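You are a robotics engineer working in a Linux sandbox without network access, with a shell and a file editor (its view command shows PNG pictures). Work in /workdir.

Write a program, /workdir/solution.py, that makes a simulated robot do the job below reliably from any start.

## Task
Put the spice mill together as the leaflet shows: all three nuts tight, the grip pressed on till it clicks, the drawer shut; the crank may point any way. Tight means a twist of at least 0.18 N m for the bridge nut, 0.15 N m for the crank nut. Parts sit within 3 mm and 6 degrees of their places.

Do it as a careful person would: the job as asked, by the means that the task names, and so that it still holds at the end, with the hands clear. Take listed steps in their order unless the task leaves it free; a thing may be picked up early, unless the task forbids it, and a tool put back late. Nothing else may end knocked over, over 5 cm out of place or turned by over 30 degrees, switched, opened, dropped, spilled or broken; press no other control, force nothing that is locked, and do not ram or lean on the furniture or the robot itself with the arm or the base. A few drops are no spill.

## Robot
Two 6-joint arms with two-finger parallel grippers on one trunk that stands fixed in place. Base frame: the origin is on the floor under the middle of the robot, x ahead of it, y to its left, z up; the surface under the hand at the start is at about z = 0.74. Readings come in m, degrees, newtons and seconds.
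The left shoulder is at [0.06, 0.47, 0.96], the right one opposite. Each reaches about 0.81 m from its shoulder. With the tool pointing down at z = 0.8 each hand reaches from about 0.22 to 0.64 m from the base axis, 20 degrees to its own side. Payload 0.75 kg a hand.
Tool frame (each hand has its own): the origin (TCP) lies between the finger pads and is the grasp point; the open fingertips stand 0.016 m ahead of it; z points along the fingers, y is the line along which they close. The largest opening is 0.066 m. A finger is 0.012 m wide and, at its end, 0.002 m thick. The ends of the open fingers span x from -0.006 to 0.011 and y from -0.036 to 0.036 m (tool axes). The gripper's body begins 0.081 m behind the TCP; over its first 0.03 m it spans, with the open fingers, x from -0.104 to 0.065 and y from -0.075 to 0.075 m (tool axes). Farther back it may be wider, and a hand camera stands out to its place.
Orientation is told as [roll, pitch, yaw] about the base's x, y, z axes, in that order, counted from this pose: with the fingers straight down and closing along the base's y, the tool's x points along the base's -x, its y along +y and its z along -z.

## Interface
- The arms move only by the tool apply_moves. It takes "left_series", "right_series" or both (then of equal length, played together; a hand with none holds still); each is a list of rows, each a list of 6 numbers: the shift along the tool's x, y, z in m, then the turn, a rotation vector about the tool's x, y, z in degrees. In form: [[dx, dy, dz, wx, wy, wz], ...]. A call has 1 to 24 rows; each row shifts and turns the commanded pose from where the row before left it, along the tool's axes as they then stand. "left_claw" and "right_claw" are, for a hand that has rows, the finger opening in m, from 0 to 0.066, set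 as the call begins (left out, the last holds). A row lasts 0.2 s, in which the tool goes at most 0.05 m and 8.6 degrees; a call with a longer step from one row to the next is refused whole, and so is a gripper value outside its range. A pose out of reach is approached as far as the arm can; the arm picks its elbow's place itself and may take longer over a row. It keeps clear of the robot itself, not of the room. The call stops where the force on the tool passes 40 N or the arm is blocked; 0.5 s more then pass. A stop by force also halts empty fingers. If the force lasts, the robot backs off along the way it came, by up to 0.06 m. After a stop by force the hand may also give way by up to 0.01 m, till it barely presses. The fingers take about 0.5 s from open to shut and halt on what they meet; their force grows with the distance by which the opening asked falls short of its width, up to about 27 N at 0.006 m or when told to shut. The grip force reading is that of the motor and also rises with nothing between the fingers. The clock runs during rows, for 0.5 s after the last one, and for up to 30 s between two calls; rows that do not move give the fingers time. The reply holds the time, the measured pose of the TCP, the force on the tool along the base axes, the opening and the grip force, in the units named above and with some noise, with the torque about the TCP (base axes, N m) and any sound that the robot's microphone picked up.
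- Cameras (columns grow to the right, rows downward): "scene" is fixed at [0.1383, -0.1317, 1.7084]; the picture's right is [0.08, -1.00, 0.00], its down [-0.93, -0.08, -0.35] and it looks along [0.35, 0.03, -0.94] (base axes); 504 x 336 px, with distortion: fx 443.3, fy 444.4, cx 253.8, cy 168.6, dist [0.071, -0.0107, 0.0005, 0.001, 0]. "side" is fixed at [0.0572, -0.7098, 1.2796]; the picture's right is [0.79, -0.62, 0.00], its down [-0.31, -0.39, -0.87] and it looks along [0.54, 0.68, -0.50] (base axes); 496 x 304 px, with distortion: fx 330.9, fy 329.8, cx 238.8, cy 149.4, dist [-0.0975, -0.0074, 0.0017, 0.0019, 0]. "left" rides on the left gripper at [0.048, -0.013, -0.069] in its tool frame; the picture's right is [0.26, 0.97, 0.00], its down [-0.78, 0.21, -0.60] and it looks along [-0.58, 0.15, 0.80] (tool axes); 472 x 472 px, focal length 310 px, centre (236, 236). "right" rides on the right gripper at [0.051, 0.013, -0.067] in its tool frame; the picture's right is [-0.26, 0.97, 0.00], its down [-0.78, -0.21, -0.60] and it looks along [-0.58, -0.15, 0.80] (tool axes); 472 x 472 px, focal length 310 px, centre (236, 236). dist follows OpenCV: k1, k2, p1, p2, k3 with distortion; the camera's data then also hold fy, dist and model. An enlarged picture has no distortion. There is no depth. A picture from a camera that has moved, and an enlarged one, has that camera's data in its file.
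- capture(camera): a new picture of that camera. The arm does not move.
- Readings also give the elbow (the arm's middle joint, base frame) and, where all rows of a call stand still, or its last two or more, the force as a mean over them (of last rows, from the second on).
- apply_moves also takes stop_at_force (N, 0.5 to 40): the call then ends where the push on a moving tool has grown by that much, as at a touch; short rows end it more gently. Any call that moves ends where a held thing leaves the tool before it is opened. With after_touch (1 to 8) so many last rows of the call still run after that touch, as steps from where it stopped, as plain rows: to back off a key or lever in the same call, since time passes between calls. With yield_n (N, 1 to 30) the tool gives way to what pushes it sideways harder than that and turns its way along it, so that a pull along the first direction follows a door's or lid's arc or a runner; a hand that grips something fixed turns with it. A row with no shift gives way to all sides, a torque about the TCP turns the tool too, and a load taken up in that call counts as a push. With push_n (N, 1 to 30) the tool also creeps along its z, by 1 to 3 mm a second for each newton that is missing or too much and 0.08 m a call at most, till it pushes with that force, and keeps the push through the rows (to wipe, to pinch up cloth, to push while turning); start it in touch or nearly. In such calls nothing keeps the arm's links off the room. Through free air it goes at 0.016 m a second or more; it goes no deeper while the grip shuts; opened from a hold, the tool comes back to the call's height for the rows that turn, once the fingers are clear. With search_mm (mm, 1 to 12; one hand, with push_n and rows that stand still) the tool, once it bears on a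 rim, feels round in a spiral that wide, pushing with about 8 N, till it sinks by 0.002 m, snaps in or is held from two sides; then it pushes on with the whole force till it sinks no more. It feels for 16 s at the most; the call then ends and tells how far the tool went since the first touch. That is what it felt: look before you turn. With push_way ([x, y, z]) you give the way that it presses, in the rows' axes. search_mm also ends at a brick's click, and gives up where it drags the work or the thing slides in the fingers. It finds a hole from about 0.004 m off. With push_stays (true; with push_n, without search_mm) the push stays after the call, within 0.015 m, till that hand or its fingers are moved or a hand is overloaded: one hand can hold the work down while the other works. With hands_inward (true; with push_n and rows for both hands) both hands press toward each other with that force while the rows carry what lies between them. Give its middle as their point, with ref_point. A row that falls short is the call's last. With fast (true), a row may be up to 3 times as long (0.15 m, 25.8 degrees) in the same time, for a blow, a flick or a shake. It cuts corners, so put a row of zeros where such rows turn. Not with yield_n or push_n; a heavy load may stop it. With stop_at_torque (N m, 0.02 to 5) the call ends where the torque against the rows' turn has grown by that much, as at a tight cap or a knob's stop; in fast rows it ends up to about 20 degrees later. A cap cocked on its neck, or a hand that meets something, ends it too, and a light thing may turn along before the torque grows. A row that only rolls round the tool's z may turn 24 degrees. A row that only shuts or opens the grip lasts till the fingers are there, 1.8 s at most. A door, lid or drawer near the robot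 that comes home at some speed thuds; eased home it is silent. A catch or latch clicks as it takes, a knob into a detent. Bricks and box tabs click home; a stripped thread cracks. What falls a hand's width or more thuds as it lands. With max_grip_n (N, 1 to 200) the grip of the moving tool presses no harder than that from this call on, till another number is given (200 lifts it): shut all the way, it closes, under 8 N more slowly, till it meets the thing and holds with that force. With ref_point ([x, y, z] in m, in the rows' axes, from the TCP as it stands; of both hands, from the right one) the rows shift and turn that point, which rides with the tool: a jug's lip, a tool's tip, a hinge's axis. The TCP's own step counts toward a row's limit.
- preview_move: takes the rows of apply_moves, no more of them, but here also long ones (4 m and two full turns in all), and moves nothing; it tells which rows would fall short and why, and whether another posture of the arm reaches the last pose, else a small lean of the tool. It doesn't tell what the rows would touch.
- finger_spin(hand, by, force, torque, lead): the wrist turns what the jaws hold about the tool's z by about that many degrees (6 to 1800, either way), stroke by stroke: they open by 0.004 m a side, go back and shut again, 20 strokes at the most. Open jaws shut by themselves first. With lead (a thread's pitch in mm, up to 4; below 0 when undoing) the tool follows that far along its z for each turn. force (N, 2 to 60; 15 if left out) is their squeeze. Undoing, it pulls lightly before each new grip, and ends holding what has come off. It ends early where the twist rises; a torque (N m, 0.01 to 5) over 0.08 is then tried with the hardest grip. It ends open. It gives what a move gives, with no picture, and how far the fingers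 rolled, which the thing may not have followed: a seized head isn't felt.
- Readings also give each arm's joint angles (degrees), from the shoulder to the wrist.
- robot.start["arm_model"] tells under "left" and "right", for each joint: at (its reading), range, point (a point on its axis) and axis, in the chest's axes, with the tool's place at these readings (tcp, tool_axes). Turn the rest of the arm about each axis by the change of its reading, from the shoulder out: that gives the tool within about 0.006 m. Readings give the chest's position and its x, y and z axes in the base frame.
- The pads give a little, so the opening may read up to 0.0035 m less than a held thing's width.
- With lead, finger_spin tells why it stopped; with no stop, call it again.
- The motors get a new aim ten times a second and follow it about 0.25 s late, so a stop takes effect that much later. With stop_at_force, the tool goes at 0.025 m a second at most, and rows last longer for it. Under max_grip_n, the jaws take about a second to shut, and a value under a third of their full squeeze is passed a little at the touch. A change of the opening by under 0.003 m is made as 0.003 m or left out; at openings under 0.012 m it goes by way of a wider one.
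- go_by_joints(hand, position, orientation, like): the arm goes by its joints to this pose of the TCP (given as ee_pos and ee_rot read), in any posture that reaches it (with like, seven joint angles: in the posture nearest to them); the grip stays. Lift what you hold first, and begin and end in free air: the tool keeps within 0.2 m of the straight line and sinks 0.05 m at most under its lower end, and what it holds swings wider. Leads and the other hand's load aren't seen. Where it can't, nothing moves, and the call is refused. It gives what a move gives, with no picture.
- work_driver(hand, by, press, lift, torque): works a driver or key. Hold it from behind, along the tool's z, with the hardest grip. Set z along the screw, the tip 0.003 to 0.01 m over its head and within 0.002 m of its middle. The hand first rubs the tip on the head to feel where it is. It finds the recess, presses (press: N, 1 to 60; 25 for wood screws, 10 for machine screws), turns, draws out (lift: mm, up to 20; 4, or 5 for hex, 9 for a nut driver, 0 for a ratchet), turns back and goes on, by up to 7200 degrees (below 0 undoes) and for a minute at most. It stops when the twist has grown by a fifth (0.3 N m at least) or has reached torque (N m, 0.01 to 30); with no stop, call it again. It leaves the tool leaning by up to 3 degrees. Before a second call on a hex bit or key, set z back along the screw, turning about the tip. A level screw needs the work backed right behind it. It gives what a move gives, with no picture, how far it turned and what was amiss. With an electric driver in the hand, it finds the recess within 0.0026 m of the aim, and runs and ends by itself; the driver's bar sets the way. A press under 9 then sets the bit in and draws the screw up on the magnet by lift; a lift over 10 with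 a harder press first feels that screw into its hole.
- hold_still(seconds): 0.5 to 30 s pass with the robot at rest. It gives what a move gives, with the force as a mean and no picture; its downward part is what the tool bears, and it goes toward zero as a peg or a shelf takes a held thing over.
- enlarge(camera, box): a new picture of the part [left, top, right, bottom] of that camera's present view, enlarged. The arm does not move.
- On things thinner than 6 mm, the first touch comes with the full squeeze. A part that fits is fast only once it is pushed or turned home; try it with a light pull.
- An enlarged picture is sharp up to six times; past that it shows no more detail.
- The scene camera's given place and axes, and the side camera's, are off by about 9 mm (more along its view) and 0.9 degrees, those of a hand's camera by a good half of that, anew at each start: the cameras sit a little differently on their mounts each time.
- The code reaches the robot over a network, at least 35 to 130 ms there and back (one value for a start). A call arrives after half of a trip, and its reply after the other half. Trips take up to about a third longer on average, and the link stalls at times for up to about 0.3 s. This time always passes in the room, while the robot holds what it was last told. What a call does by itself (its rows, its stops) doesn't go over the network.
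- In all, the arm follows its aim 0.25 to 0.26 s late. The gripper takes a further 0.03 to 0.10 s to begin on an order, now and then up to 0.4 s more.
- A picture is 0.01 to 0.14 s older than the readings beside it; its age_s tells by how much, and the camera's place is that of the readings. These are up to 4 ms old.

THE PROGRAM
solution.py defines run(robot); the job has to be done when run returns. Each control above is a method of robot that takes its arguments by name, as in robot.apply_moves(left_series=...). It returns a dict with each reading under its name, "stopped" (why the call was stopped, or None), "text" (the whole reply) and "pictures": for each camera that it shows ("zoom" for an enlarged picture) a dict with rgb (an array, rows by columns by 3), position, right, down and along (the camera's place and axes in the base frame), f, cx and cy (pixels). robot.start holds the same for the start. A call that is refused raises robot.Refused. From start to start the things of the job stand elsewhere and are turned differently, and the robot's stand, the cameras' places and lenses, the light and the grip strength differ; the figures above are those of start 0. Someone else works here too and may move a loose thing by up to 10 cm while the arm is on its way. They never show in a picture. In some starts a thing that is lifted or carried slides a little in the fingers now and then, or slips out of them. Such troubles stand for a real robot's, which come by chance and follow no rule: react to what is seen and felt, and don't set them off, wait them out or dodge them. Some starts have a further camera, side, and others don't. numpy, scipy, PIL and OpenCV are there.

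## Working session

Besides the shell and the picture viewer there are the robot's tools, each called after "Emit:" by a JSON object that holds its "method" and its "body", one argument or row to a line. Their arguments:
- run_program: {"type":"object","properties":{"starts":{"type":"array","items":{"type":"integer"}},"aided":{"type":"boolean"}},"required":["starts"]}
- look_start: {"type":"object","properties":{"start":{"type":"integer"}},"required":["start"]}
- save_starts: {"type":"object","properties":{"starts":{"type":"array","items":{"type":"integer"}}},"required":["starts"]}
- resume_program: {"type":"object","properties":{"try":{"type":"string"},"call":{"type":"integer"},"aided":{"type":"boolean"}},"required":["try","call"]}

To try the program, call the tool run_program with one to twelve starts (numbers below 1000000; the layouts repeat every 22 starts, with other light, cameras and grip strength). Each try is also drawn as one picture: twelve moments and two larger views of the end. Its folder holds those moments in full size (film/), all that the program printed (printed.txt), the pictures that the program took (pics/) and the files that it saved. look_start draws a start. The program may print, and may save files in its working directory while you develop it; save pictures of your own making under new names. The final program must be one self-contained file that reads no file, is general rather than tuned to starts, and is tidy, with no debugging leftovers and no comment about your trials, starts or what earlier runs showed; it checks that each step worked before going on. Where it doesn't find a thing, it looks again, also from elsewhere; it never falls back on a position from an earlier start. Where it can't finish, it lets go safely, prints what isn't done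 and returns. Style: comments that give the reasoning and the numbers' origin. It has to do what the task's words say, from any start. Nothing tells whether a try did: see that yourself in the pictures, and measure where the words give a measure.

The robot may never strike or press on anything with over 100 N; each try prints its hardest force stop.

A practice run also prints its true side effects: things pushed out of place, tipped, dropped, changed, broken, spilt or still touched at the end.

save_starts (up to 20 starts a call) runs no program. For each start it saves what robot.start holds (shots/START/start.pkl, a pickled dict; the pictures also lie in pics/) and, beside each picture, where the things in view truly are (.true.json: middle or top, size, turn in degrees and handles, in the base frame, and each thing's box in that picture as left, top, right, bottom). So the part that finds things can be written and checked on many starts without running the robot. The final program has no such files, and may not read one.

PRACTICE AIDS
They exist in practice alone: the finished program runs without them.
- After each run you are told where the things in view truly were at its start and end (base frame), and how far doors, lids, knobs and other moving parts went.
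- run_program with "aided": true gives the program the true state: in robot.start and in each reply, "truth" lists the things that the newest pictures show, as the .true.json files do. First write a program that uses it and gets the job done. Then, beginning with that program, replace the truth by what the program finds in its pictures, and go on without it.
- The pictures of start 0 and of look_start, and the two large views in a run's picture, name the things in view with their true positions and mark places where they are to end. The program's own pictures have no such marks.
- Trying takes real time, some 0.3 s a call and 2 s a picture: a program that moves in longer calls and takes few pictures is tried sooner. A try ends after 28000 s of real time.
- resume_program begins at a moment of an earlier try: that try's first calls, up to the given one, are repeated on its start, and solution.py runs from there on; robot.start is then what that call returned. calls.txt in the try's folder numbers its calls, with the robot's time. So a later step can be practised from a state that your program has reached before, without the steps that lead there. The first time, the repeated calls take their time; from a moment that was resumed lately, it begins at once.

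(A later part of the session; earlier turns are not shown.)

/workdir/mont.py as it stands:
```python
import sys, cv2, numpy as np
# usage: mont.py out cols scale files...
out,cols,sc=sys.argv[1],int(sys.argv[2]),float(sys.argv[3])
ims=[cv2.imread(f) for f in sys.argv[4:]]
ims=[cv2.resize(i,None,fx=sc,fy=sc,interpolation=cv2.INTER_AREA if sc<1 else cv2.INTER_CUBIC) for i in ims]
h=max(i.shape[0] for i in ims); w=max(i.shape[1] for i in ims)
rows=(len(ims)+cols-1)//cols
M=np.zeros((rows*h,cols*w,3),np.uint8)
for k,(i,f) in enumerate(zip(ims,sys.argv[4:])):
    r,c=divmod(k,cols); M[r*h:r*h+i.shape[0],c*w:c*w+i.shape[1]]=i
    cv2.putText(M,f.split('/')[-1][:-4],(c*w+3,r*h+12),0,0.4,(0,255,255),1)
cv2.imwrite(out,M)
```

```bash
cd /workdir; cp -r src src_041; for s in 26 14 25; do echo "=== $s"; grep -E "====|Trying|GAVE|SHOVE|inspect|SEATED|LEFT|first turn|CRANK|wiggle|^eye|  !" runs/041_start$s/printed.txt | grep -v "torque grew" | cut -c1-130; done; ls runs/041_start28/pics | head -70; sed -n 100,136p src/10_shapes.py
```

```text
=== 26
==== STEP 0 find the mill and its parts call 0 t 0
eye 0.948442280292511 [ 39.95 -10.87 -64.96]
eye 0.9156049489974976 [ 45.15   7.59 -62.49]
==== STEP 1 put the drawer in call 85 t 84.7
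==== STEP 2 shut the drawer call 132 t 144.6
Trying to shut the drawer: the drawer stands 11 mm open.
Trying to shut the drawer: the drawer stands 11 mm open.
==== STEP 3 stand the spindle in the body call 203 t 245.0
SHOVE bridge right 0.2 [  72.45 -242.79   21.5   -42.32  149.81    9.38] [-20.78  12.     0.  ] [  46.91 -174.67    0.      0.    
inspect bridge 0.81 [  47.84 -166.88    0.      0.      0.     87.5 ]
  LEFT spindle 11 1.0 [-0.95  0.35  1.05  0.18  0.29 -0.08]
  SEATED spindle 0.76 105 [-0.46  0.16  0.02  0.59  0.41  0.  ]
==== STEP 4 put the ring burr on call 264 t 332.3
    wiggle [ 0.2  -0.33  5.36 -0.66  0.44  0.15] 11.1 [-3.7  4.8  4.9]
    wiggle [-1.05  0.77 -3.86 -0.15  0.48  0.08] 4.9 [-3.8  1.7  0.8]
  LEFT ring 16 -3.9 [-1.05  0.77 -3.86 -0.15  0.48  0.08]
  SEATED ring 0.75 87 [ 0.13 -0.03 -0.22 -1.12 -0.77  0.  ]
==== STEP 5 put the hopper on call 317 t 406.5
  LEFT hopper 10 -0.1 [-1.1   1.46 -0.06  0.7   0.54 -0.53]
  SEATED hopper 0.76 241 [-1.4   0.29  0.09  0.34  0.18 -0.  ]
==== STEP 6 put the bridge on call 360 t 462.5
  LEFT bridge 55.5 -0.9 [-0.39  0.2  -0.87 -0.2   0.39 -0.07]
  LEFT bridge 36 -8.3 [-0.05 -0.62 -8.31 -0.41  0.54 -0.2 ]
  LEFT bridge 22 0.2 [-0.66 -0.22  0.15  0.32 -0.52 -0.07]
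  SEATED bridge 0.85 85 [-0.15 -0.22 -0.09  0.04 -0.14 -1.09]
==== STEP 7 run the first bridge nut down call 418 t 529.0
    wiggle [ 0.66  0.27  5.06  0.1  -0.27  0.41] 2.7 [-1.3  0.   2.8]
  LEFT nut 8 5.0 [ 0.79  0.18  4.96  0.31 -0.75  0.15]
    first turn [-0.2  -0.57 -0.42] [-5.   3.4  6.6]
==== STEP 8 tighten the second bridge nut call 601 t 849.6
    wiggle [ 0.26 -0.23  4.26  0.12 -0.56  0.47] 5.8 [-6.7 -4.9  0.6]
  LEFT nut 8 4.1 [ 0.55 -0.22  4.06  0.32 -0.25  0.42]
    first turn [ 1.29  1.13 -1.03] [-7.1 -7.1 10.8]
==== STEP 9 tighten the first bridge nut call 750 t 1124.3
==== STEP 10 put the crank on call 782 t 1183.3
    wiggle [ 1.05  0.57 16.82 -0.07  0.04  0.77] 4.8 [-1.1  1.5  4. ]
    wiggle [ 0.44  0.14 16.31 -0.15 -0.19  0.81] 7.3 [ 0.4 -0.1  5.3]
  LEFT crank 19.5 16.3 [ 0.44  0.14 16.31 -0.15 -0.19  0.81]
    wiggle [ 0.77 -1.   13.33 -0.88 -0.26  0.52] 17.5 [1.  0.7 4.6]
    wiggle [ 0.42 -0.36 12.82 -1.18 -0.37  0.43] 19.9 [ 0.9 -0.2  8.3]
  LEFT crank 19.5 12.8 [ 0.42 -0.36 12.82 -1.18 -0.37  0.43]
    wiggle [-0.29 -0.66 13.41 -0.44 -0.36 -0.34] 5.0 [ 0.1 -0.1  3.5]
    wiggle [ 0.   -0.06 13.32 -0.44 -0.19 -0.28] 7.9 [ 1.3 -0.2  5.1]
  LEFT crank 19.5 13.3 [ 0.   -0.06 13.32 -0.44 -0.19 -0.28]
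    wiggle [-1.    0.03 13.14 -0.36 -0.14  0.29] 6.0 [-0.8 -0.3  4.8]
    wiggle [ 0.83 -0.84 12.84 -0.27 -0.09  0.5 ] 11.7 [0.  0.4 7.2]
  LEFT crank 19.5 12.8 [ 0.83 -0.84 12.84 -0.27 -0.09  0.5 ]
Trying to put the crank on: the crank did not go into its place.
    wiggle [-0.24 -0.67 12.78 -0.23 -0.41  0.22] 21.0 [-1.2  0.6  4.9]
    wiggle [-0.17 -0.09 11.08 -0.24 -0.58  0.15] 22.3 [ 0.8 -1.4  6.9]
  LEFT crank 19.5 11.1 [-0.17 -0.09 11.08 -0.24 -0.58  0.15]
    wiggle [ 1.22 -0.8  11.18 -0.42 -0.    0.07] 31.8 [-0.5  0.1  9.3]
    wiggle [ 0.9  -0.11 10.69 -0.42 -0.    0.16] 31.3 [ 2.  -0.5  9.2]
  LEFT crank 19.5 10.7 [ 0.9  -0.11 10.69 -0.42 -0.    0.16]
    wiggle [-0.49  1.53  9.95 -0.43 -0.02  0.17] -0.4 [-1.7  1.2  1. ]
    wiggle [ 0.48  0.46  9.39 -0.98 -0.3   0.28] 8.1 [1.5 0.  5.5]
  LEFT crank 19.5 9.4 [ 0.48  0.46  9.39 -0.98 -0.3   0.28]
    wiggle [-0.02 -0.22 12.22 -0.34 -0.1  -0.24] 5.8 [-0.4  0.5  2.3]
    wiggle [-0.37  0.24 12.   -0.59 -0.27 -0.15] 8.6 [-1.1  1.4  2.1]
  LEFT crank 19.5 11.8 [-0.08  0.01 11.78 -0.76 -0.38 -0.06]
Trying to put the crank on: the crank did not go into its place.
    wiggle [-0.51  1.37 19.46  0.16 -0.04  0.5 ] -0.1 [0.2 0.2 3.2]
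    wiggle [ 1.16 -0.22 18.87 -0.59 -0.36  0.35] 11.3 [ 3.  -1.3 10.5]
  LEFT crank 19.5 18.9 [ 1.16 -0.22 18.87 -0.59 -0.36  0.35]
  LEFT crank 19.5 -0.3 [-0.14  0.64 -0.29  0.63  0.5   0.12]
  SEATED crank 0.88 159 [-0.17  0.85  0.79  0.61 -0.29 -0.64]
==== STEP 11 tighten the crank nut call 1099 t 1613.7
  CRANK 0.71 [  0.47   0.22 144.6   -2.14  -1.15 120.3 ]
  CRANK 0.76 [ -0.45   0.39 145.02  -5.63   2.65 119.24]
    wiggle [-0.2  -0.5   7.06  0.21 -0.01 -0.47] -6.4 [-3.9 -2.8 -1.6]
    wiggle [0.82 0.07 5.37 0.46 0.31 0.29] 10.5 [-8.6 -7.6  4.8]
  LEFT cap 7.5 5.4 [1.01 0.28 5.37 0.56 0.3  0.29]
    first turn [ 0.58  0.9  -0.91] [-11.1 -10.2  11.5]
==== STEP 12 press the grip on call 1430 t 2177.7
  CRANK 0.74 [  0.62  -0.84 143.73  -1.03  -0.6  103.75]
  LEFT grip 15.5 1.0 [-0.87  0.26  0.99 -0.1  -0.22 -0.11]
   ! 1472 {'heard': 'snap'}
  SEATED grip 0.4 53 [-1.46  1.85 -0.18 -0.15  0.08 -0.  ]
=== 14
==== STEP 0 find the mill and its parts call 0 t 0
eye 0.9874123334884644 [ 48.76 -13.51 -82.07]
eye 0.9813706278800964 [ 48.79   6.89 -69.59]
==== STEP 1 put the drawer in call 89 t 88.0
==== STEP 2 shut the drawer call 147 t 158.3
==== STEP 3 stand the spindle in the body call 173 t 188.9
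SHOVE grip left 0.5 [143.56 -20.94  98.91  41.66 132.93 -16.52] [-19.   -32.91   0.  ] [ 140.21  -84.88    7.74   91.84   28.16 -1
inspect grip 0.94 [ 154.25  -80.26    7.74   85.09   36.01 -110.49]
SHOVE grip left 1.2 [145.12 -43.59  98.91  43.3  132.5  -17.14] [-12.   -20.78   0.  ] [ 146.74  -93.38    7.74   84.4    36.74 -1
inspect grip 0.97 [ 153.78  -81.34    7.74   84.8    36.32 -110.12]
  LEFT spindle 11 1.8 [ 0.87 -0.3   1.79 -0.12 -0.4   0.07]
  SEATED spindle 0.72 70 [-0.43 -0.09  0.57  0.2   0.39 -0.  ]
==== STEP 4 put the ring burr on call 267 t 331.4
  LEFT ring 16 -0.4 [-0.24  0.43 -0.36 -0.17 -0.25  0.22]
  SEATED ring 0.92 93 [-0.12  0.25  0.39 -0.19 -0.41  0.  ]
==== STEP 5 put the hopper on call 325 t 398.2
  LEFT hopper 10 -0.9 [ 0.78 -0.27 -0.94 -0.27 -0.39 -0.04]
  SEATED hopper 0.9 179 [-0.96  0.93 -0.25 -0.01 -0.1   0.  ]
==== STEP 6 put the bridge on call 371 t 450.4
  LEFT bridge 55.5 -1.9 [ 0.32 -0.25 -1.91 -0.06 -0.07 -0.13]
  LEFT bridge 36 0.2 [ 0.2  -0.04  0.18 -0.5   0.51 -0.04]
  LEFT bridge 22 1.0 [ 0.42 -0.29  0.98 -0.11  0.42 -0.23]
  SEATED bridge 0.84 139 [-0.82 -1.24  0.36  0.16 -0.47 -0.09]
==== STEP 7 run the first bridge nut down call 432 t 520.5
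    wiggle [-0.6  -0.08  6.35 -0.1   0.03 -0.53] 3.0 [-5.2  3.6  5.7]
  LEFT nut 8 6.4 [-0.6  -0.08  6.35 -0.1   0.03 -0.53]
    first turn [ 0.37  0.05 -0.58] [-6.4  4.4 10.5]
==== STEP 8 tighten the second bridge nut call 547 t 741.6
    wiggle [ 0.15 -0.27  4.63 -0.05 -0.05 -0.71] 0.1 [-5.  -2.9 -1.5]
  LEFT nut 8 4.5 [ 0.44  0.11  4.48 -0.05  0.01 -0.41]
    first turn [-0.74 -0.47 -0.7 ] [ -9.9 -12.1  12. ]
==== STEP 9 tighten the first bridge nut call 671 t 997.0
==== STEP 10 put the crank on call 690 t 1035.4
    wiggle [ 0.93 -0.38 18.77 -0.16 -0.05 -0.03] 8.6 [ 1.3 -0.5  8.4]
    wiggle [ 0.24 -0.29 18.16 -0.11  0.03 -0.06] 8.0 [ 2.8 -1.1  9.2]
  LEFT crank 19.5 18.2 [ 0.24 -0.29 18.16 -0.11  0.03 -0.06]
    wiggle [ 0.82  0.47 18.75 -0.52 -0.23  0.37] 2.9 [-0.6  0.2  4.5]
    wiggle [-0.08 -0.44 18.54 -0.47 -0.14  0.33] 5.7 [1.3 0.2 7.8]
  LEFT crank 19.5 18.5 [-0.08 -0.44 18.54 -0.47 -0.14  0.33]
  LEFT crank 19.5 1.2 [-0.36 -1.4   1.17 -0.42 -0.22  0.04]
  SEATED crank 0.84 114 [-0.51 -0.12  0.45 -1.04 -1.91  0.53]
==== STEP 11 tighten the crank nut call 783 t 1172.7
  CRANK 0.94 [  -0.6    -0.24  143.63   -1.29    0.95 -119.05]
  CRANK 0.82 [   0.76   -0.14  144.88    6.74    2.04 -119.67]
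    wiggle [-1.78 -1.72  7.76 -0.36  0.04 -0.59] 2.0 [-3.  -0.4  4.5]
  LEFT cap 7.5 7.8 [-1.68 -1.72  7.77 -0.37  0.04 -0.68]
    first turn [-0.33  0.65 -0.48] [-3.6  1.4  9.6]
==== STEP 12 press the grip on call 953 t 1499.3
  CRANK 0.94 [  -0.55    0.42  143.61   -1.31    0.79 -139.95]
  LEFT grip 15.5 14.5 [-1.16  1.66 14.52  0.34 -0.13  0.39]
  LEFT grip 15.5 2.4 [ 1.58  0.19  2.39  0.02 -0.1  -0.24]
   ! 1055 {'heard': 'snap'}
  SEATED grip 0.84 52 [-0.62 -1.74  0.86 -1.03  0.03 -0.  ]
=== 25
==== STEP 0 find the mill and its parts call 0 t 0
eye 0.9152320623397827 [ 46.67 -20.34 -70.94]
   ! 46 {'stopped': 'stopped in row 10 (left hand): the arm was blocked; the commanded pose is now the measured one', 'stopped in 
   ! 58 {'stopped': 'stopped in row 17 (left hand): the arm was blocked; the commanded pose is now the measured one', 'stopped in 
Trying to find the mill and its parts: the left arm was stopped on its way: stopped in row 17 (left hand): the arm was blocked; th
eye 0.9189711213111877 [ 46.67 -20.33 -70.95]
   ! 107 {'stopped': 'stopped in row 10 (left hand): the arm was blocked; the commanded pose is now the measured one', 'stopped in
   ! 119 {'stopped': 'stopped in row 18 (left hand): the arm was blocked; the commanded pose is now the measured one', 'stopped in
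Trying to find the mill and its parts: the left arm was stopped on its way: stopped in row 18 (left hand): the arm was blocked; th
eye 0.9232915043830872 [ 46.68 -20.36 -70.94]
eye 0.9457854628562927 [ 40.51  16.85 -70.73]
==== STEP 1 put the drawer in call 215 t 231.3
==== STEP 2 shut the drawer call 303 t 341.8
Trying to shut the drawer: the drawer stands 5 mm open.
==== STEP 3 stand the spindle in the body call 350 t 405.0
  LEFT spindle 11 9.4 [ 1.52 -0.33  9.35 -0.23 -0.17 -0.1 ]
  LEFT spindle 11 -0.5 [-0.08 -0.01 -0.49  0.09  0.3   0.25]
  SEATED spindle 0.79 85 [-0.4  -0.18  0.5  -0.3   0.36 -0.  ]
==== STEP 4 put the ring burr on call 414 t 473.9
  LEFT ring 16 0.4 [-0.64  0.12  0.39  0.19 -0.03 -0.45]
  SEATED ring 0.81 101 [-0.39 -0.67  0.45  0.09 -0.16  0.  ]
==== STEP 5 put the hopper on call 462 t 527.6
  LEFT hopper 10 -0.6 [ 0.65  0.63 -0.58  0.38  0.07  0.02]
  SEATED hopper 0.86 199 [ 0.32 -0.52 -0.19 -0.24 -0.    0.  ]
==== STEP 6 put the bridge on call 512 t 585.2
  LEFT bridge 55.5 -1.7 [-0.92 -0.16 -1.69 -0.73  1.38  0.27]
    wiggle [-1.03 -0.39  6.23  0.61  0.01 -0.43] 8.0 [-4.3 -0.9  2.9]
    wiggle [-0.24 -0.38  6.23  0.81  0.09 -0.58] 11.0 [-1.7 -0.9  6.4]
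  LEFT bridge 36 6.2 [-0.24 -0.38  6.23  0.81  0.09 -0.58]
    wiggle [-0.13 -0.66  6.33  0.71 -0.09 -0.79] 14.7 [-3.8 -1.4  2.9]
    wiggle [-0.13 -0.56  6.33  0.71 -0.09 -0.89] 17.7 [-1.8 -1.   6.5]
  LEFT bridge 36 6.3 [-0.13 -0.56  6.33  0.71 -0.09 -0.89]
    wiggle [-2.55  0.16  5.93 -0.26 -0.33  0.02] 5.4 [-3.  -1.3 -2.2]
  LEFT bridge 36 1.1 [-0.84  1.07  1.07  0.04  0.1   0.18]
  LEFT bridge 22 -0.3 [-0.02  0.36 -0.33 -0.09  0.4  -0.19]
  SEATED bridge 0.79 173 [ 1.04 -0.67  0.38 -0.46  0.34 -0.2 ]
==== STEP 7 run the first bridge nut down call 620 t 715.8
    wiggle [-0.02  0.25  5.19 -0.   -0.64 -0.1 ] 5.7 [-7.3 -6.9  8.5]
  LEFT nut 8 5.2 [-0.02  0.25  5.19 -0.   -0.64 -0.1 ]
    first turn [-0.08 -0.68 -0.25] [-9.5 -7.2  6.2]
==== STEP 8 tighten the second bridge nut call 901 t 1205.5
    wiggle [0.34 0.52 5.58 0.22 0.05 0.17] 8.4 [-3.3 -2.1  9.3]
  LEFT nut 8 5.6 [0.34 0.52 5.58 0.22 0.05 0.17]
    first turn [-0.11 -0.47 -0.33] [-4.8 -2.9 12.1]
==== STEP 9 tighten the first bridge nut call 1056 t 1492.8
==== STEP 10 put the crank on call 1121 t 1603.1
  LEFT crank 19.5 0.8 [ 0.44 -0.96  0.84 -0.05 -0.05 -0.1 ]
  SEATED crank 0.83 150 [ 0.15 -0.45  0.92  0.12 -0.4   0.62]
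==== STEP 11 tighten the crank nut call 1163 t 1660.9
  CRANK 0.75 [ -0.15   0.17 146.21  -5.12  -0.65 150.65]
  CRANK 0.84 [  1.27  -0.47 145.53  -7.78   1.75 150.29]
    wiggle [-1.27 -0.65  7.74 -0.16 -0.62 -0.19] 2.3 [-5.  -2.9  0. ]
  LEFT cap 7.5 5.3 [ 1.02  0.78  5.34  0.65 -0.23 -0.54]
    first turn [ 1.16  0.12 -0.41] [-2.4 -1.6 10.4]
   ! 1222 {'right hand out of reach, approached as far as the arm can': 'row 11 (row 11: the arm would meet the other arm; short b
   ! 1224 {'right hand out of reach, approached as far as the arm can': 'row 11 (row 11: the arm would meet the other arm; short b
   ! 1227 {'right hand out of reach, approached as far as the arm can': 'row 11 (row 11: the arm would meet the other arm; short b
   ! 1236 {'right hand out of reach, approached as far as the arm can': 'row 11 (row 11: the arm would meet the other arm; short b
   ! 1249 {'right hand out of reach, approached as far as the arm can': 'row 11 (row 11: the arm would meet the other arm; short b
   ! 1262 {'right hand out of reach, approached as far as the arm can': 'row 11 (row 11: the arm would meet the other arm; short b
   ! 1272 {'right hand out of reach, approached as far as the arm can': 'row 11 (row 11: the arm would meet the other arm; short b
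   ! 1276 {'right hand out of reach, approached as far as the arm can': 'row 11 (row 11: the arm would meet the other arm; short b
   ! 1284 {'right hand out of reach, approached as far as the arm can': 'row 11 (row 11: the arm would meet the other arm; short b
   ! 1293 {'right hand out of reach, approached as far as the arm can': 'row 11 (row 11: the arm would meet the other arm; short b
   ! 1296 {'right hand out of reach, approached as far as the arm can': 'row 18 (row 18: the arm would meet the other arm; short b
   ! 1305 {'right hand out of reach, approached as far as the arm can': 'row 18 (row 18: the arm would meet the other arm; short b
   ! 1316 {'right hand out of reach, approached as far as the arm can': 'row 18 (row 18: the arm would meet the other arm; short b
   ! 1323 {'right hand out of reach, approached as far as the arm can': 'row 18 (row 18: the arm would meet the other arm; short b
   ! 1326 {'right hand out of reach, approached as far as the arm can': 'row 18 (row 18: the arm would meet the other arm; short b
   ! 1330 {'right hand out of reach, approached as far as the arm can': 'row 17 (row 17: the arm would meet the other arm; short b
==== STEP 12 press the grip on call 1351 t 2034.8
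  CRANK 0.86 [  0.09  -0.45 144.33  -1.26  -0.47 124.68]
  LEFT grip 15.5 2.8 [ 1.17  1.7   2.8   0.71 -0.75  0.16]
   ! 1401 {'heard': 'snap'}
  SEATED grip 0.39 47 [-0.83  0.26 -2.02  0.24  0.78 -0.  ]
000_left.json
000_left.png
000_right.json
000_right.png
000_scene.json
000_scene.png
000_side.json
000_side.png
004_zoom.json
004_zoom.png
005_zoom.json
005_zoom.png
006_zoom.json
006_zoom.png
007_zoom.json
007_zoom.png
008_zoom.json
008_zoom.png
009_zoom.json
009_zoom.png
010_zoom.json
010_zoom.png
011_zoom.json
011_zoom.png
012_zoom.json
012_zoom.png
013_zoom.json
013_zoom.png
014_zoom.json
014_zoom.png
015_zoom.json
015_zoom.png
016_zoom.json
016_zoom.png
017_zoom.json
017_zoom.png
018_zoom.json
018_zoom.png
019_zoom.json
019_zoom.png
020_zoom.json
020_zoom.png
021_zoom.json
021_zoom.png
025_left.json
025_left.png
027_left.json
027_left.png
029_left.json
029_left.png
033_left.json
033_left.png
035_left.json
035_left.png
037_left.json
037_left.png
041_left.json
041_left.png
043_left.json
043_left.png
045_left.json
045_left.png
049_left.json
049_left.png
051_left.json
051_left.png
053_left.json
053_left.png
058_zoom.json
058_zoom.png
    knob = lathe([(4.5, 0), (4.5, 7.9), (6.1, 8.2), (8.6, 10.5), (8.6, 15.6), (6, 19.2), (0, 19.2)], 24)
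    return Shape([box, prism(oblong(-36, -30.3, -29, 29), 0, 32), apply(shift(-36, 0, 16.9) @ turn(1, -90), knob)])


def finger_shapes(grow=0.0):
    """Both fingers when shut, in the tool's frame: wedges that taper to the tip."""
    g = grow
    tip = np.array([[5.6 + g, -g], [5.6 + g, 0.2 + g], [-4.8 - g, 0.2 + g], [-4.8 - g, -g]])
    root = np.array([[15.3 + g, 5 - g if g else 24.7], [15.3 + g, 24.8 + g], [-22.8 - g, 14 + g], [-22.8 - g, 5 - g]])
    loft = np.array([level(root, -35), level(tip, 16 + g), level(np.tile(tip.mean(0), (4, 1)), 16 + g)])
    return Shape([loft]), Shape([(loft * [1, -1, 1])[:, ::-1]])


HOPPER_PROFILE = [(27, 0), (26.7, 5), (24.9, 10), (26.7, 13), (28.4, 16), (30.4, 20), (31.7, 24), (33.1, 28), (34, 34)]

# A part's origin is at the foot of its axis as it stands in the mill; the spindle's is under its cone.
SHAPES = {
    'mill': mill_shape(),
    'block': Shape([prism(oblong(-35, 35, -35, 35, 6), 0, 18)]),
    'drawer': drawer_shape(),
    'spindle': Shape([lathe([(0, -11), (3.5, -11), (3.5, 0), (13.1, 0), (13.1, 2.1), (5, 20.2), (5, 86.2),
                             (2.9, 86.2), (2.9, 105.3), (2.5, 105.7), (0, 105.7)], 32)]),
    'ring': Shape([lathe([(15, 0), (19.8, 0), (21, 1.5), (21, 26), (16.8, 26), (14, 8), (15, 0)])]),
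    'hopper': Shape([lathe([(21.5, 10), (21.5, 0), *HOPPER_PROFILE, (31.4, 34), (26, 20), (21.5, 10)], 48)]),
    'bridge': Shape([prism(oblong(-60, 60, -12, 12, 11, 6), 0, 14)],
                    [level(circle(r, 24, (x, 0)), 14) for r, x in ((3.7, -STUD_Y), (5.5, 0), (3.7, STUD_Y))]),
    'nut': Shape([lathe([(0, 0), (6.5, 0), (6.5, 5.5), (12.2, 5.5), (12.9, 6.4), (12.9, 14.7), (12.2, 16), (0, 16)])],
                 [level(circle(3.85, 24), 16)]),
    'crank': Shape([prism(circle(11), 0, 11.7), prism(oblong(8, 79, -7, 7, 6.9, 6), 0, 9.7),
                    lathe([(3.5, 9.7), (3.5, 24), (2.3, 25.2), (0, 25.2)], 24, (PIN, 0))],
                   [level(circle(3.3, 24), 11.7)]),
    'cap': Shape([prism(circle(7), 0, 4), np.array([level(star(*r), z) for r, z in (
        ((0, 0), 4), ((13.07, 11.2), 4), ((13.07, 11.2), 15), ((10.06, 8.63), 18), ((0, 0), 18))])]),
    'grip': Shape([lathe([(0, 0), (8, 0), (8.5, 6), (12.5, 17), (13.5, 22), (13, 27), (10, 31), (5, 33), (0, 33)], 32)]),
    'leaflet': Shape([prism(oblong(0, 1, -210, 210), 9, 309)]),
}
FINGERS, FINGER_MASKS = finger_shapes(), finger_shapes(0.8)
```

View /workdir/runs/041_start26/film.png

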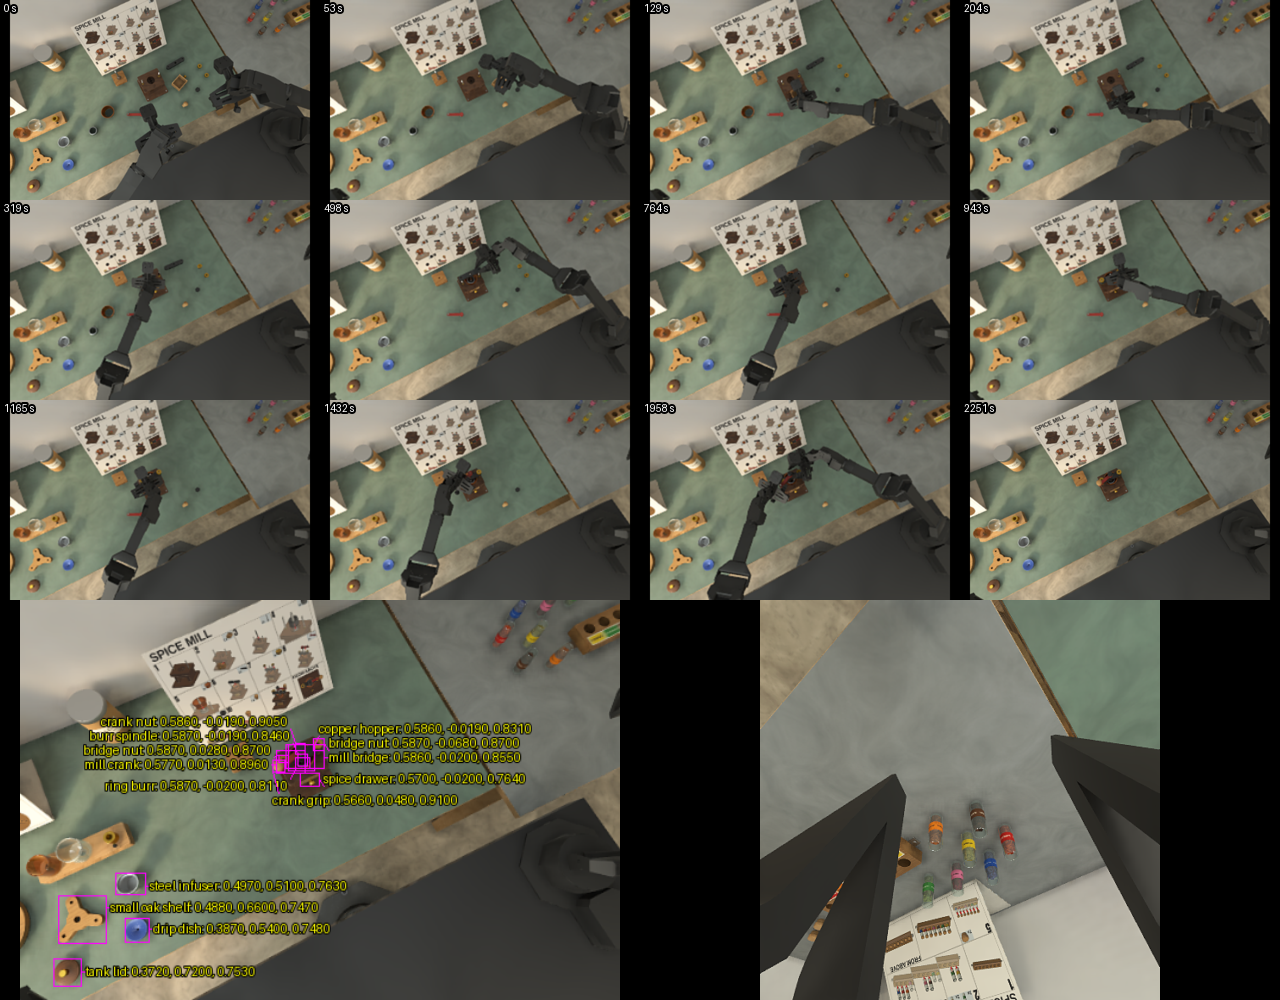

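```bash
cd /workdir/runs; python ../mont.py /tmp/m.jpg 4 0.8 041_start28/pics/02[579]_left.png 041_start28/pics/033_left.png 041_start28/pics/04[15]_left.png 041_start28/pics/053_left.png 041_start14/pics/02*_left.png; awk '$1>=36 && $1<=60' 041_start25/moves.txt | cut -c1-420; ls 041_start25 | head -40;  grep -n "survey\|leaflet" 041_start25/printed.txt | head -14
```

```text
36 20.6 apply l 2 [0. 0. 0. 0. 0. 0.] {'left_claw': 0.066} -> [0.4064, 0.0417, 1.0057] [0.8, 0.7, -47.2] F [-0.3, 0.7, 1.0] T [-0.04, -0.04, -0.01] w 0.066 0.0 
38 22.8 apply l 7 [-99.8  38.5  36.6   0.7 -34.   -0.1] {} -> [0.5059, -0.0126, 0.9757] [0.1, -25.3, -47.1] F [8.9, -9.4, 5.2] T [0.06, 0.07, 0.01] w 0.066 0.0 
39 23.8 apply l 2 [ 4.1  2.1  0.   0.1 -7.7 -0. ] {} -> [0.506, -0.0127, 0.9757] [0.1, -25.3, -47.1] F [8.4, -9.0, 5.2] T [0.03, 0.02, -0.03] w 0.066 0.1 
41 25.8 apply l 6 [ -5.2   0.1 -56.    0.   -0.    0.1] {} -> [0.5096, -0.0154, 0.978] [0.1, -26.7, -47.0] F [7.1, -7.2, 3.0] T [0.06, 0.07, 0.01] w 0.066 0.1 
42 27.8 go_by l 1 [0. 0. 0. 0. 0. 0.] {'hand': 'left', 'position': [np.float64(0.30108164215525407), np.float64(0.5577465417725287), np.float64(1.1301884041875574)], 'orientation': [np.float64(-1.5902773407317584e-15), np.float64(-3.0000000000000044), np.float64(20.000000000000004)], 'like': [np.float64(-20.0), np.float64(-20.0), np.float64(0.0), np.float64(97.0), np.float64(-0.0), np.float64(100.0), np.float64(-0.0)
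43 33.2 apply l 24 [ 117.3 -711.9  114.9   12.3  -32.8   33.2] {} -> [0.2771, -0.1204, 0.9196] [5.6, -30.8, -17.7] F [0.4, 0.8, 0.3] T [0.04, 0.05, 0.02] w 0.066 0.1 
44 37.2 apply l 17 [-132.8  102.4   97.6    5.2   -8.1    5.1] {} -> [0.4681, -0.0773, 0.9253] [2.8, -35.2, -24.3] F [5.0, -6.3, 3.4] T [0.02, 0.05, 0.02] w 0.066 0.1 
46 40.4 apply l 10 [-38.2  20.4 -94.6   0.2   0.    0.3] {} -> [0.4682, -0.0783, 0.9303] [5.0, -37.4, -24.7] F [2.8, -4.9, 1.2] T [-0.08, 0.03, -0.06] w 0.066 0.2 {'stopped': 'stopped in row 10 (left hand): the arm was blocked; the commanded pose is now the measured one', 'stopped in row 10 (left hand)': 'the arm was blocked; the commanded pose is now the measured one'}
47 43.0 go_by l 1 [0. 0. 0. 0. 0. 0.] {'hand': 'left', 'position': [np.float64(0.30108164215525407), np.float64(0.5577465417725287), np.float64(1.1301884041875574)], 'orientation': [np.float64(-1.5902773407317584e-15), np.float64(-3.0000000000000044), np.float64(20.000000000000004)], 'like': [np.float64(-20.0), np.float64(-20.0), np.float64(0.0), np.float64(97.0), np.float64(-0.0), np.float64(100.0), np.float64(-0.0)
48 47.8 apply l 21 [ -35.9 -648.9   43.4   15.1  -31.8   57.8] {} -> [0.2528, -0.063, 1.08] [9.6, -21.9, -41.8] F [-1.0, -0.3, 1.0] T [0.0, -0.03, -0.03] w 0.066 0.0 
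49 51.6 apply l 16 [-56.7 146.1 109.5   2.7 -11.2   6.8] {} -> [0.4414, -0.0366, 1.0287] [8.1, -25.6, -49.6] F [4.1, -5.6, 4.7] T [0.06, 0.0, 0.06] w 0.066 0.1 
51 52.5 apply l 1 [-2.2  1.1 -7.6  0.  -0.   0.1] {} -> [0.4414, -0.0367, 1.0287] [8.1, -25.7, -49.6] F [4.6, -5.9, 4.8] T [0.06, 0.08, 0.04] w 0.066 0.1 
52 54.8 go_by l 1 [0. 0. 0. 0. 0. 0.] {'hand': 'left', 'position': [np.float64(0.30108164215525407), np.float64(0.5577465417725287), np.float64(1.1301884041875574)], 'orientation': [np.float64(-1.5902773407317584e-15), np.float64(-3.0000000000000044), np.float64(20.000000000000004)], 'like': [np.float64(-20.0), np.float64(-20.0), np.float64(0.0), np.float64(97.0), np.float64(-0.0), np.float64(100.0), np.float64(-0.0)
53 59.4 apply l 20 [ -32.4 -612.3  143.1   23.8  -18.9   49.5] {} -> [0.302, -0.0535, 1.0561] [-3.5, -14.2, -31.8] F [-1.1, -1.5, 1.8] T [0.01, -0.12, 0.03] w 0.066 0.0 
54 63.1 apply l 16 [-100.3  146.    52.1    4.6  -13.5    6.1] {} -> [0.4814, -0.008, 1.0184] [-9.4, -23.1, -37.2] F [8.2, -9.6, 5.4] T [0.07, 0.0, 0.05] w 0.066 0.0 
56 64.2 apply l 2 [ -1.2  -2.  -17.9  -0.    0.    0.1] {} -> [0.4887, -0.0031, 1.0177] [-9.6, -23.4, -36.6] F [8.2, -8.4, 5.8] T [0.08, 0.04, -0.02] w 0.066 0.0 
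57 66.3 go_by l 1 [0. 0. 0. 0. 0. 0.] {'hand': 'left', 'position': [np.float64(0.30108164215525407), np.float64(0.5577465417725287), np.float64(1.1301884041875574)], 'orientation': [np.float64(-1.5902773407317584e-15), np.float64(-3.0000000000000044), np.float64(20.000000000000004)], 'like': [np.float64(-20.0), np.float64(-20.0), np.float64(0.0), np.float64(97.0), np.float64(-0.0), np.float64(100.0), np.float64(-0.0)
58 70.8 apply l 17 [-132.1 -477.2  285.4   32.7  -23.2   72.4] {} -> [0.4562, 0.139, 1.0305] [-12.5, 7.6, -41.5] F [1.5, -0.6, 1.3] T [-0.06, -0.18, 0.03] w 0.066 0.1 {'stopped': 'stopped in row 17 (left hand): the arm was blocked; the commanded pose is now the measured one', 'stopped in row 17 (left hand)': 'the arm was blocked; the commanded pose is now the measured one'}
59 71.5 apply l 1 [ 3.9 -1.6 -6.2 -0.   0.   0. ] {} -> [0.4565, 0.1386, 1.0277] [-12.5, 7.9, -41.4] F [2.3, -2.0, -0.5] T [-0.26, -0.32, 0.11] w 0.066 0.1 
60 74.0 go_by l 1 [0. 0. 0. 0. 0. 0.] {'hand': 'left', 'position': [np.float64(0.30108164215525407), np.float64(0.5577465417725287), np.float64(1.1301884041875574)], 'orientation': [np.float64(-1.5902773407317584e-15), np.float64(-3.0000000000000044), np.float64(20.000000000000004)], 'like': [np.float64(-20.0), np.float64(-20.0), np.float64(0.0), np.float64(97.0), np.float64(-0.0), np.float64(100.0), np.float64(-0.0)
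calls.txt
ck_0.pkl
ck_1.pkl
ck_10.pkl
ck_11.pkl
ck_12.pkl
ck_2.pkl
ck_3.pkl
ck_4.pkl
ck_5.pkl
ck_6.pkl
ck_7.pkl
ck_8.pkl
ck_9.pkl
d0014_mill.jpg
d0040_mill.jpg
d0045_mill.jpg
d0050_mill.jpg
d0055_mill.jpg
d0075_mill.jpg
d0101_mill.jpg
d0106_mill.jpg
d0111_mill.jpg
d0116_mill.jpg
d0136_mill.jpg
d0162_mill.jpg
d0165_mill.jpg
d0168_mill.jpg
d0171_mill.jpg
d0174_mill.jpg
d0177_mill.jpg
d0180_mill.jpg
d0183_mill.jpg
d0195_mill.jpg
d0198_mill.jpg
d0201_mill.jpg
d0204_mill.jpg
d0207_mill.jpg
d0210_mill.jpg
d0213_mill.jpg
3:survey drawer 0.82 [-51.95 419.56   0.     0.     0.    96.92]
4:survey block 0.84 [-91.4  130.71   0.     0.     0.    37.85]
5:survey hopper 0.85 [-221.6   213.44    0.      0.      0.     -0.61]
6:survey bridge 0.82 [  -9.26 -124.2     0.      0.      0.     19.09]
7:survey crank 0.89 [-224.43 -102.91    0.      0.      0.     76.9 ]
8:survey ring 0.85 [-188.63   54.41    0.      0.      0.      0.75]
9:survey nut 0.77 [ -39.06 -226.53   -0.      0.      0.     -0.31]
10:survey nut 0.8 [ -67.73 -322.89    0.      0.      0.     -1.05]
11:survey cap 0.86 [   8.91 -191.52    0.      0.      0.     42.42]
12:survey grip 1.0 [-200.88 -248.65    7.74  -15.88   74.01   20.62]
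22:survey drawer 0.82 [-51.9  419.53   0.     0.     0.    96.9 ]
23:survey block 0.85 [-91.29 130.72   0.     0.     0.    37.88]
24:survey hopper 0.85 [-221.53  213.43    0.      0.      0.     -1.12]
25:survey bridge 0.84 [  -9.21 -124.22    0.      0.      0.     19.09][ WARN:0@0.058] global loadsave.cpp:275 findDecoder imread_('041_start14/pics/02*_left.png'): can't open/read file: check file path/integrity
Traceback (most recent call last):
  File "/workdir/runs/../mont.py", line 5, in <module>
    ims=[cv2.resize(i,None,fx=sc,fy=sc,interpolation=cv2.INTER_AREA if sc<1 else cv2.INTER_CUBIC) for i in ims]
         ~~~~~~~~~~^^^^^^^^^^^^^^^^^^^^^^^^^^^^^^^^^^^^^^^^^^^^^^^^^^^^^^^^^^^^^^^^^^^^^^^^^^^^^^
cv2.error: OpenCV(4.12.0) /io/opencv/modules/imgproc/src/resize.cpp:4208: error: (-215:Assertion failed) !ssize.empty() in function 'resize'
```

View /tmp/m.jpg

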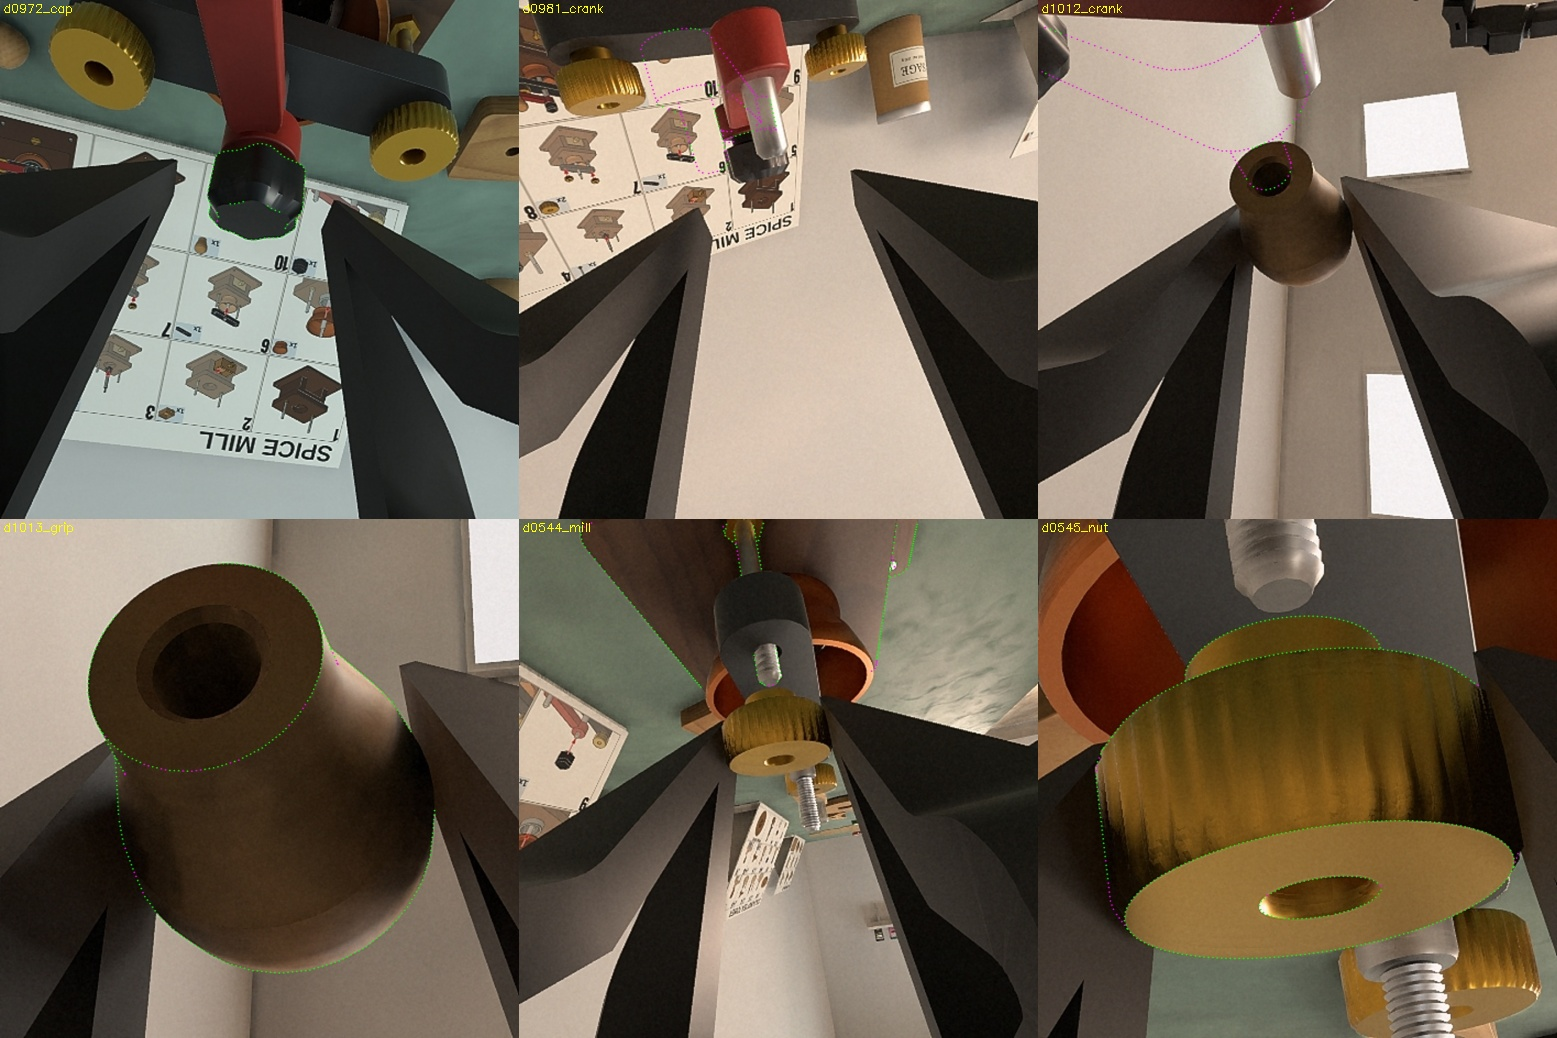

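```bash
cd /workdir/runs; python ../mont.py /tmp/m.jpg 4 0.8 041_start28/pics/02[579]_left.png 041_start28/pics/033_left.png 041_start28/pics/04[15]_left.png 041_start28/pics/053_left.png 041_start28/pics/000_left.png $(ls 041_start14/pics/*_left.png | head -4); cat 041_start28/pics/000_left.json 041_start28/pics/025_left.json 041_start14/pics/000_left.json
```

```text
{"position": [0.2662, 0.1459, 1.1036], "right": [-0.2531, 0.9674, 0.0138], "down": [0.7816, 0.196, 0.5922], "along": [0.5701, 0.1607, -0.8057], "f": 309.9, "cx": 236.0, "cy": 236.0, "age_s": 0.055}{"position": [0.2511, 0.1654, 1.1049], "right": [0.5498, 0.835, 0.0195], "down": [0.6705, -0.4553, 0.5857], "along": [0.498, -0.3091, -0.8103], "f": 309.9, "cx": 236.0, "cy": 236.0, "age_s": 0.048}{"position": [0.2873, 0.1028, 1.0775], "right": [-0.2536, 0.9672, 0.0129], "down": [0.7828, 0.1974, 0.5901], "along": [0.5682, 0.1597, -0.8073], "f": 309.9, "cx": 236.0, "cy": 236.0, "age_s": 0.119}
```

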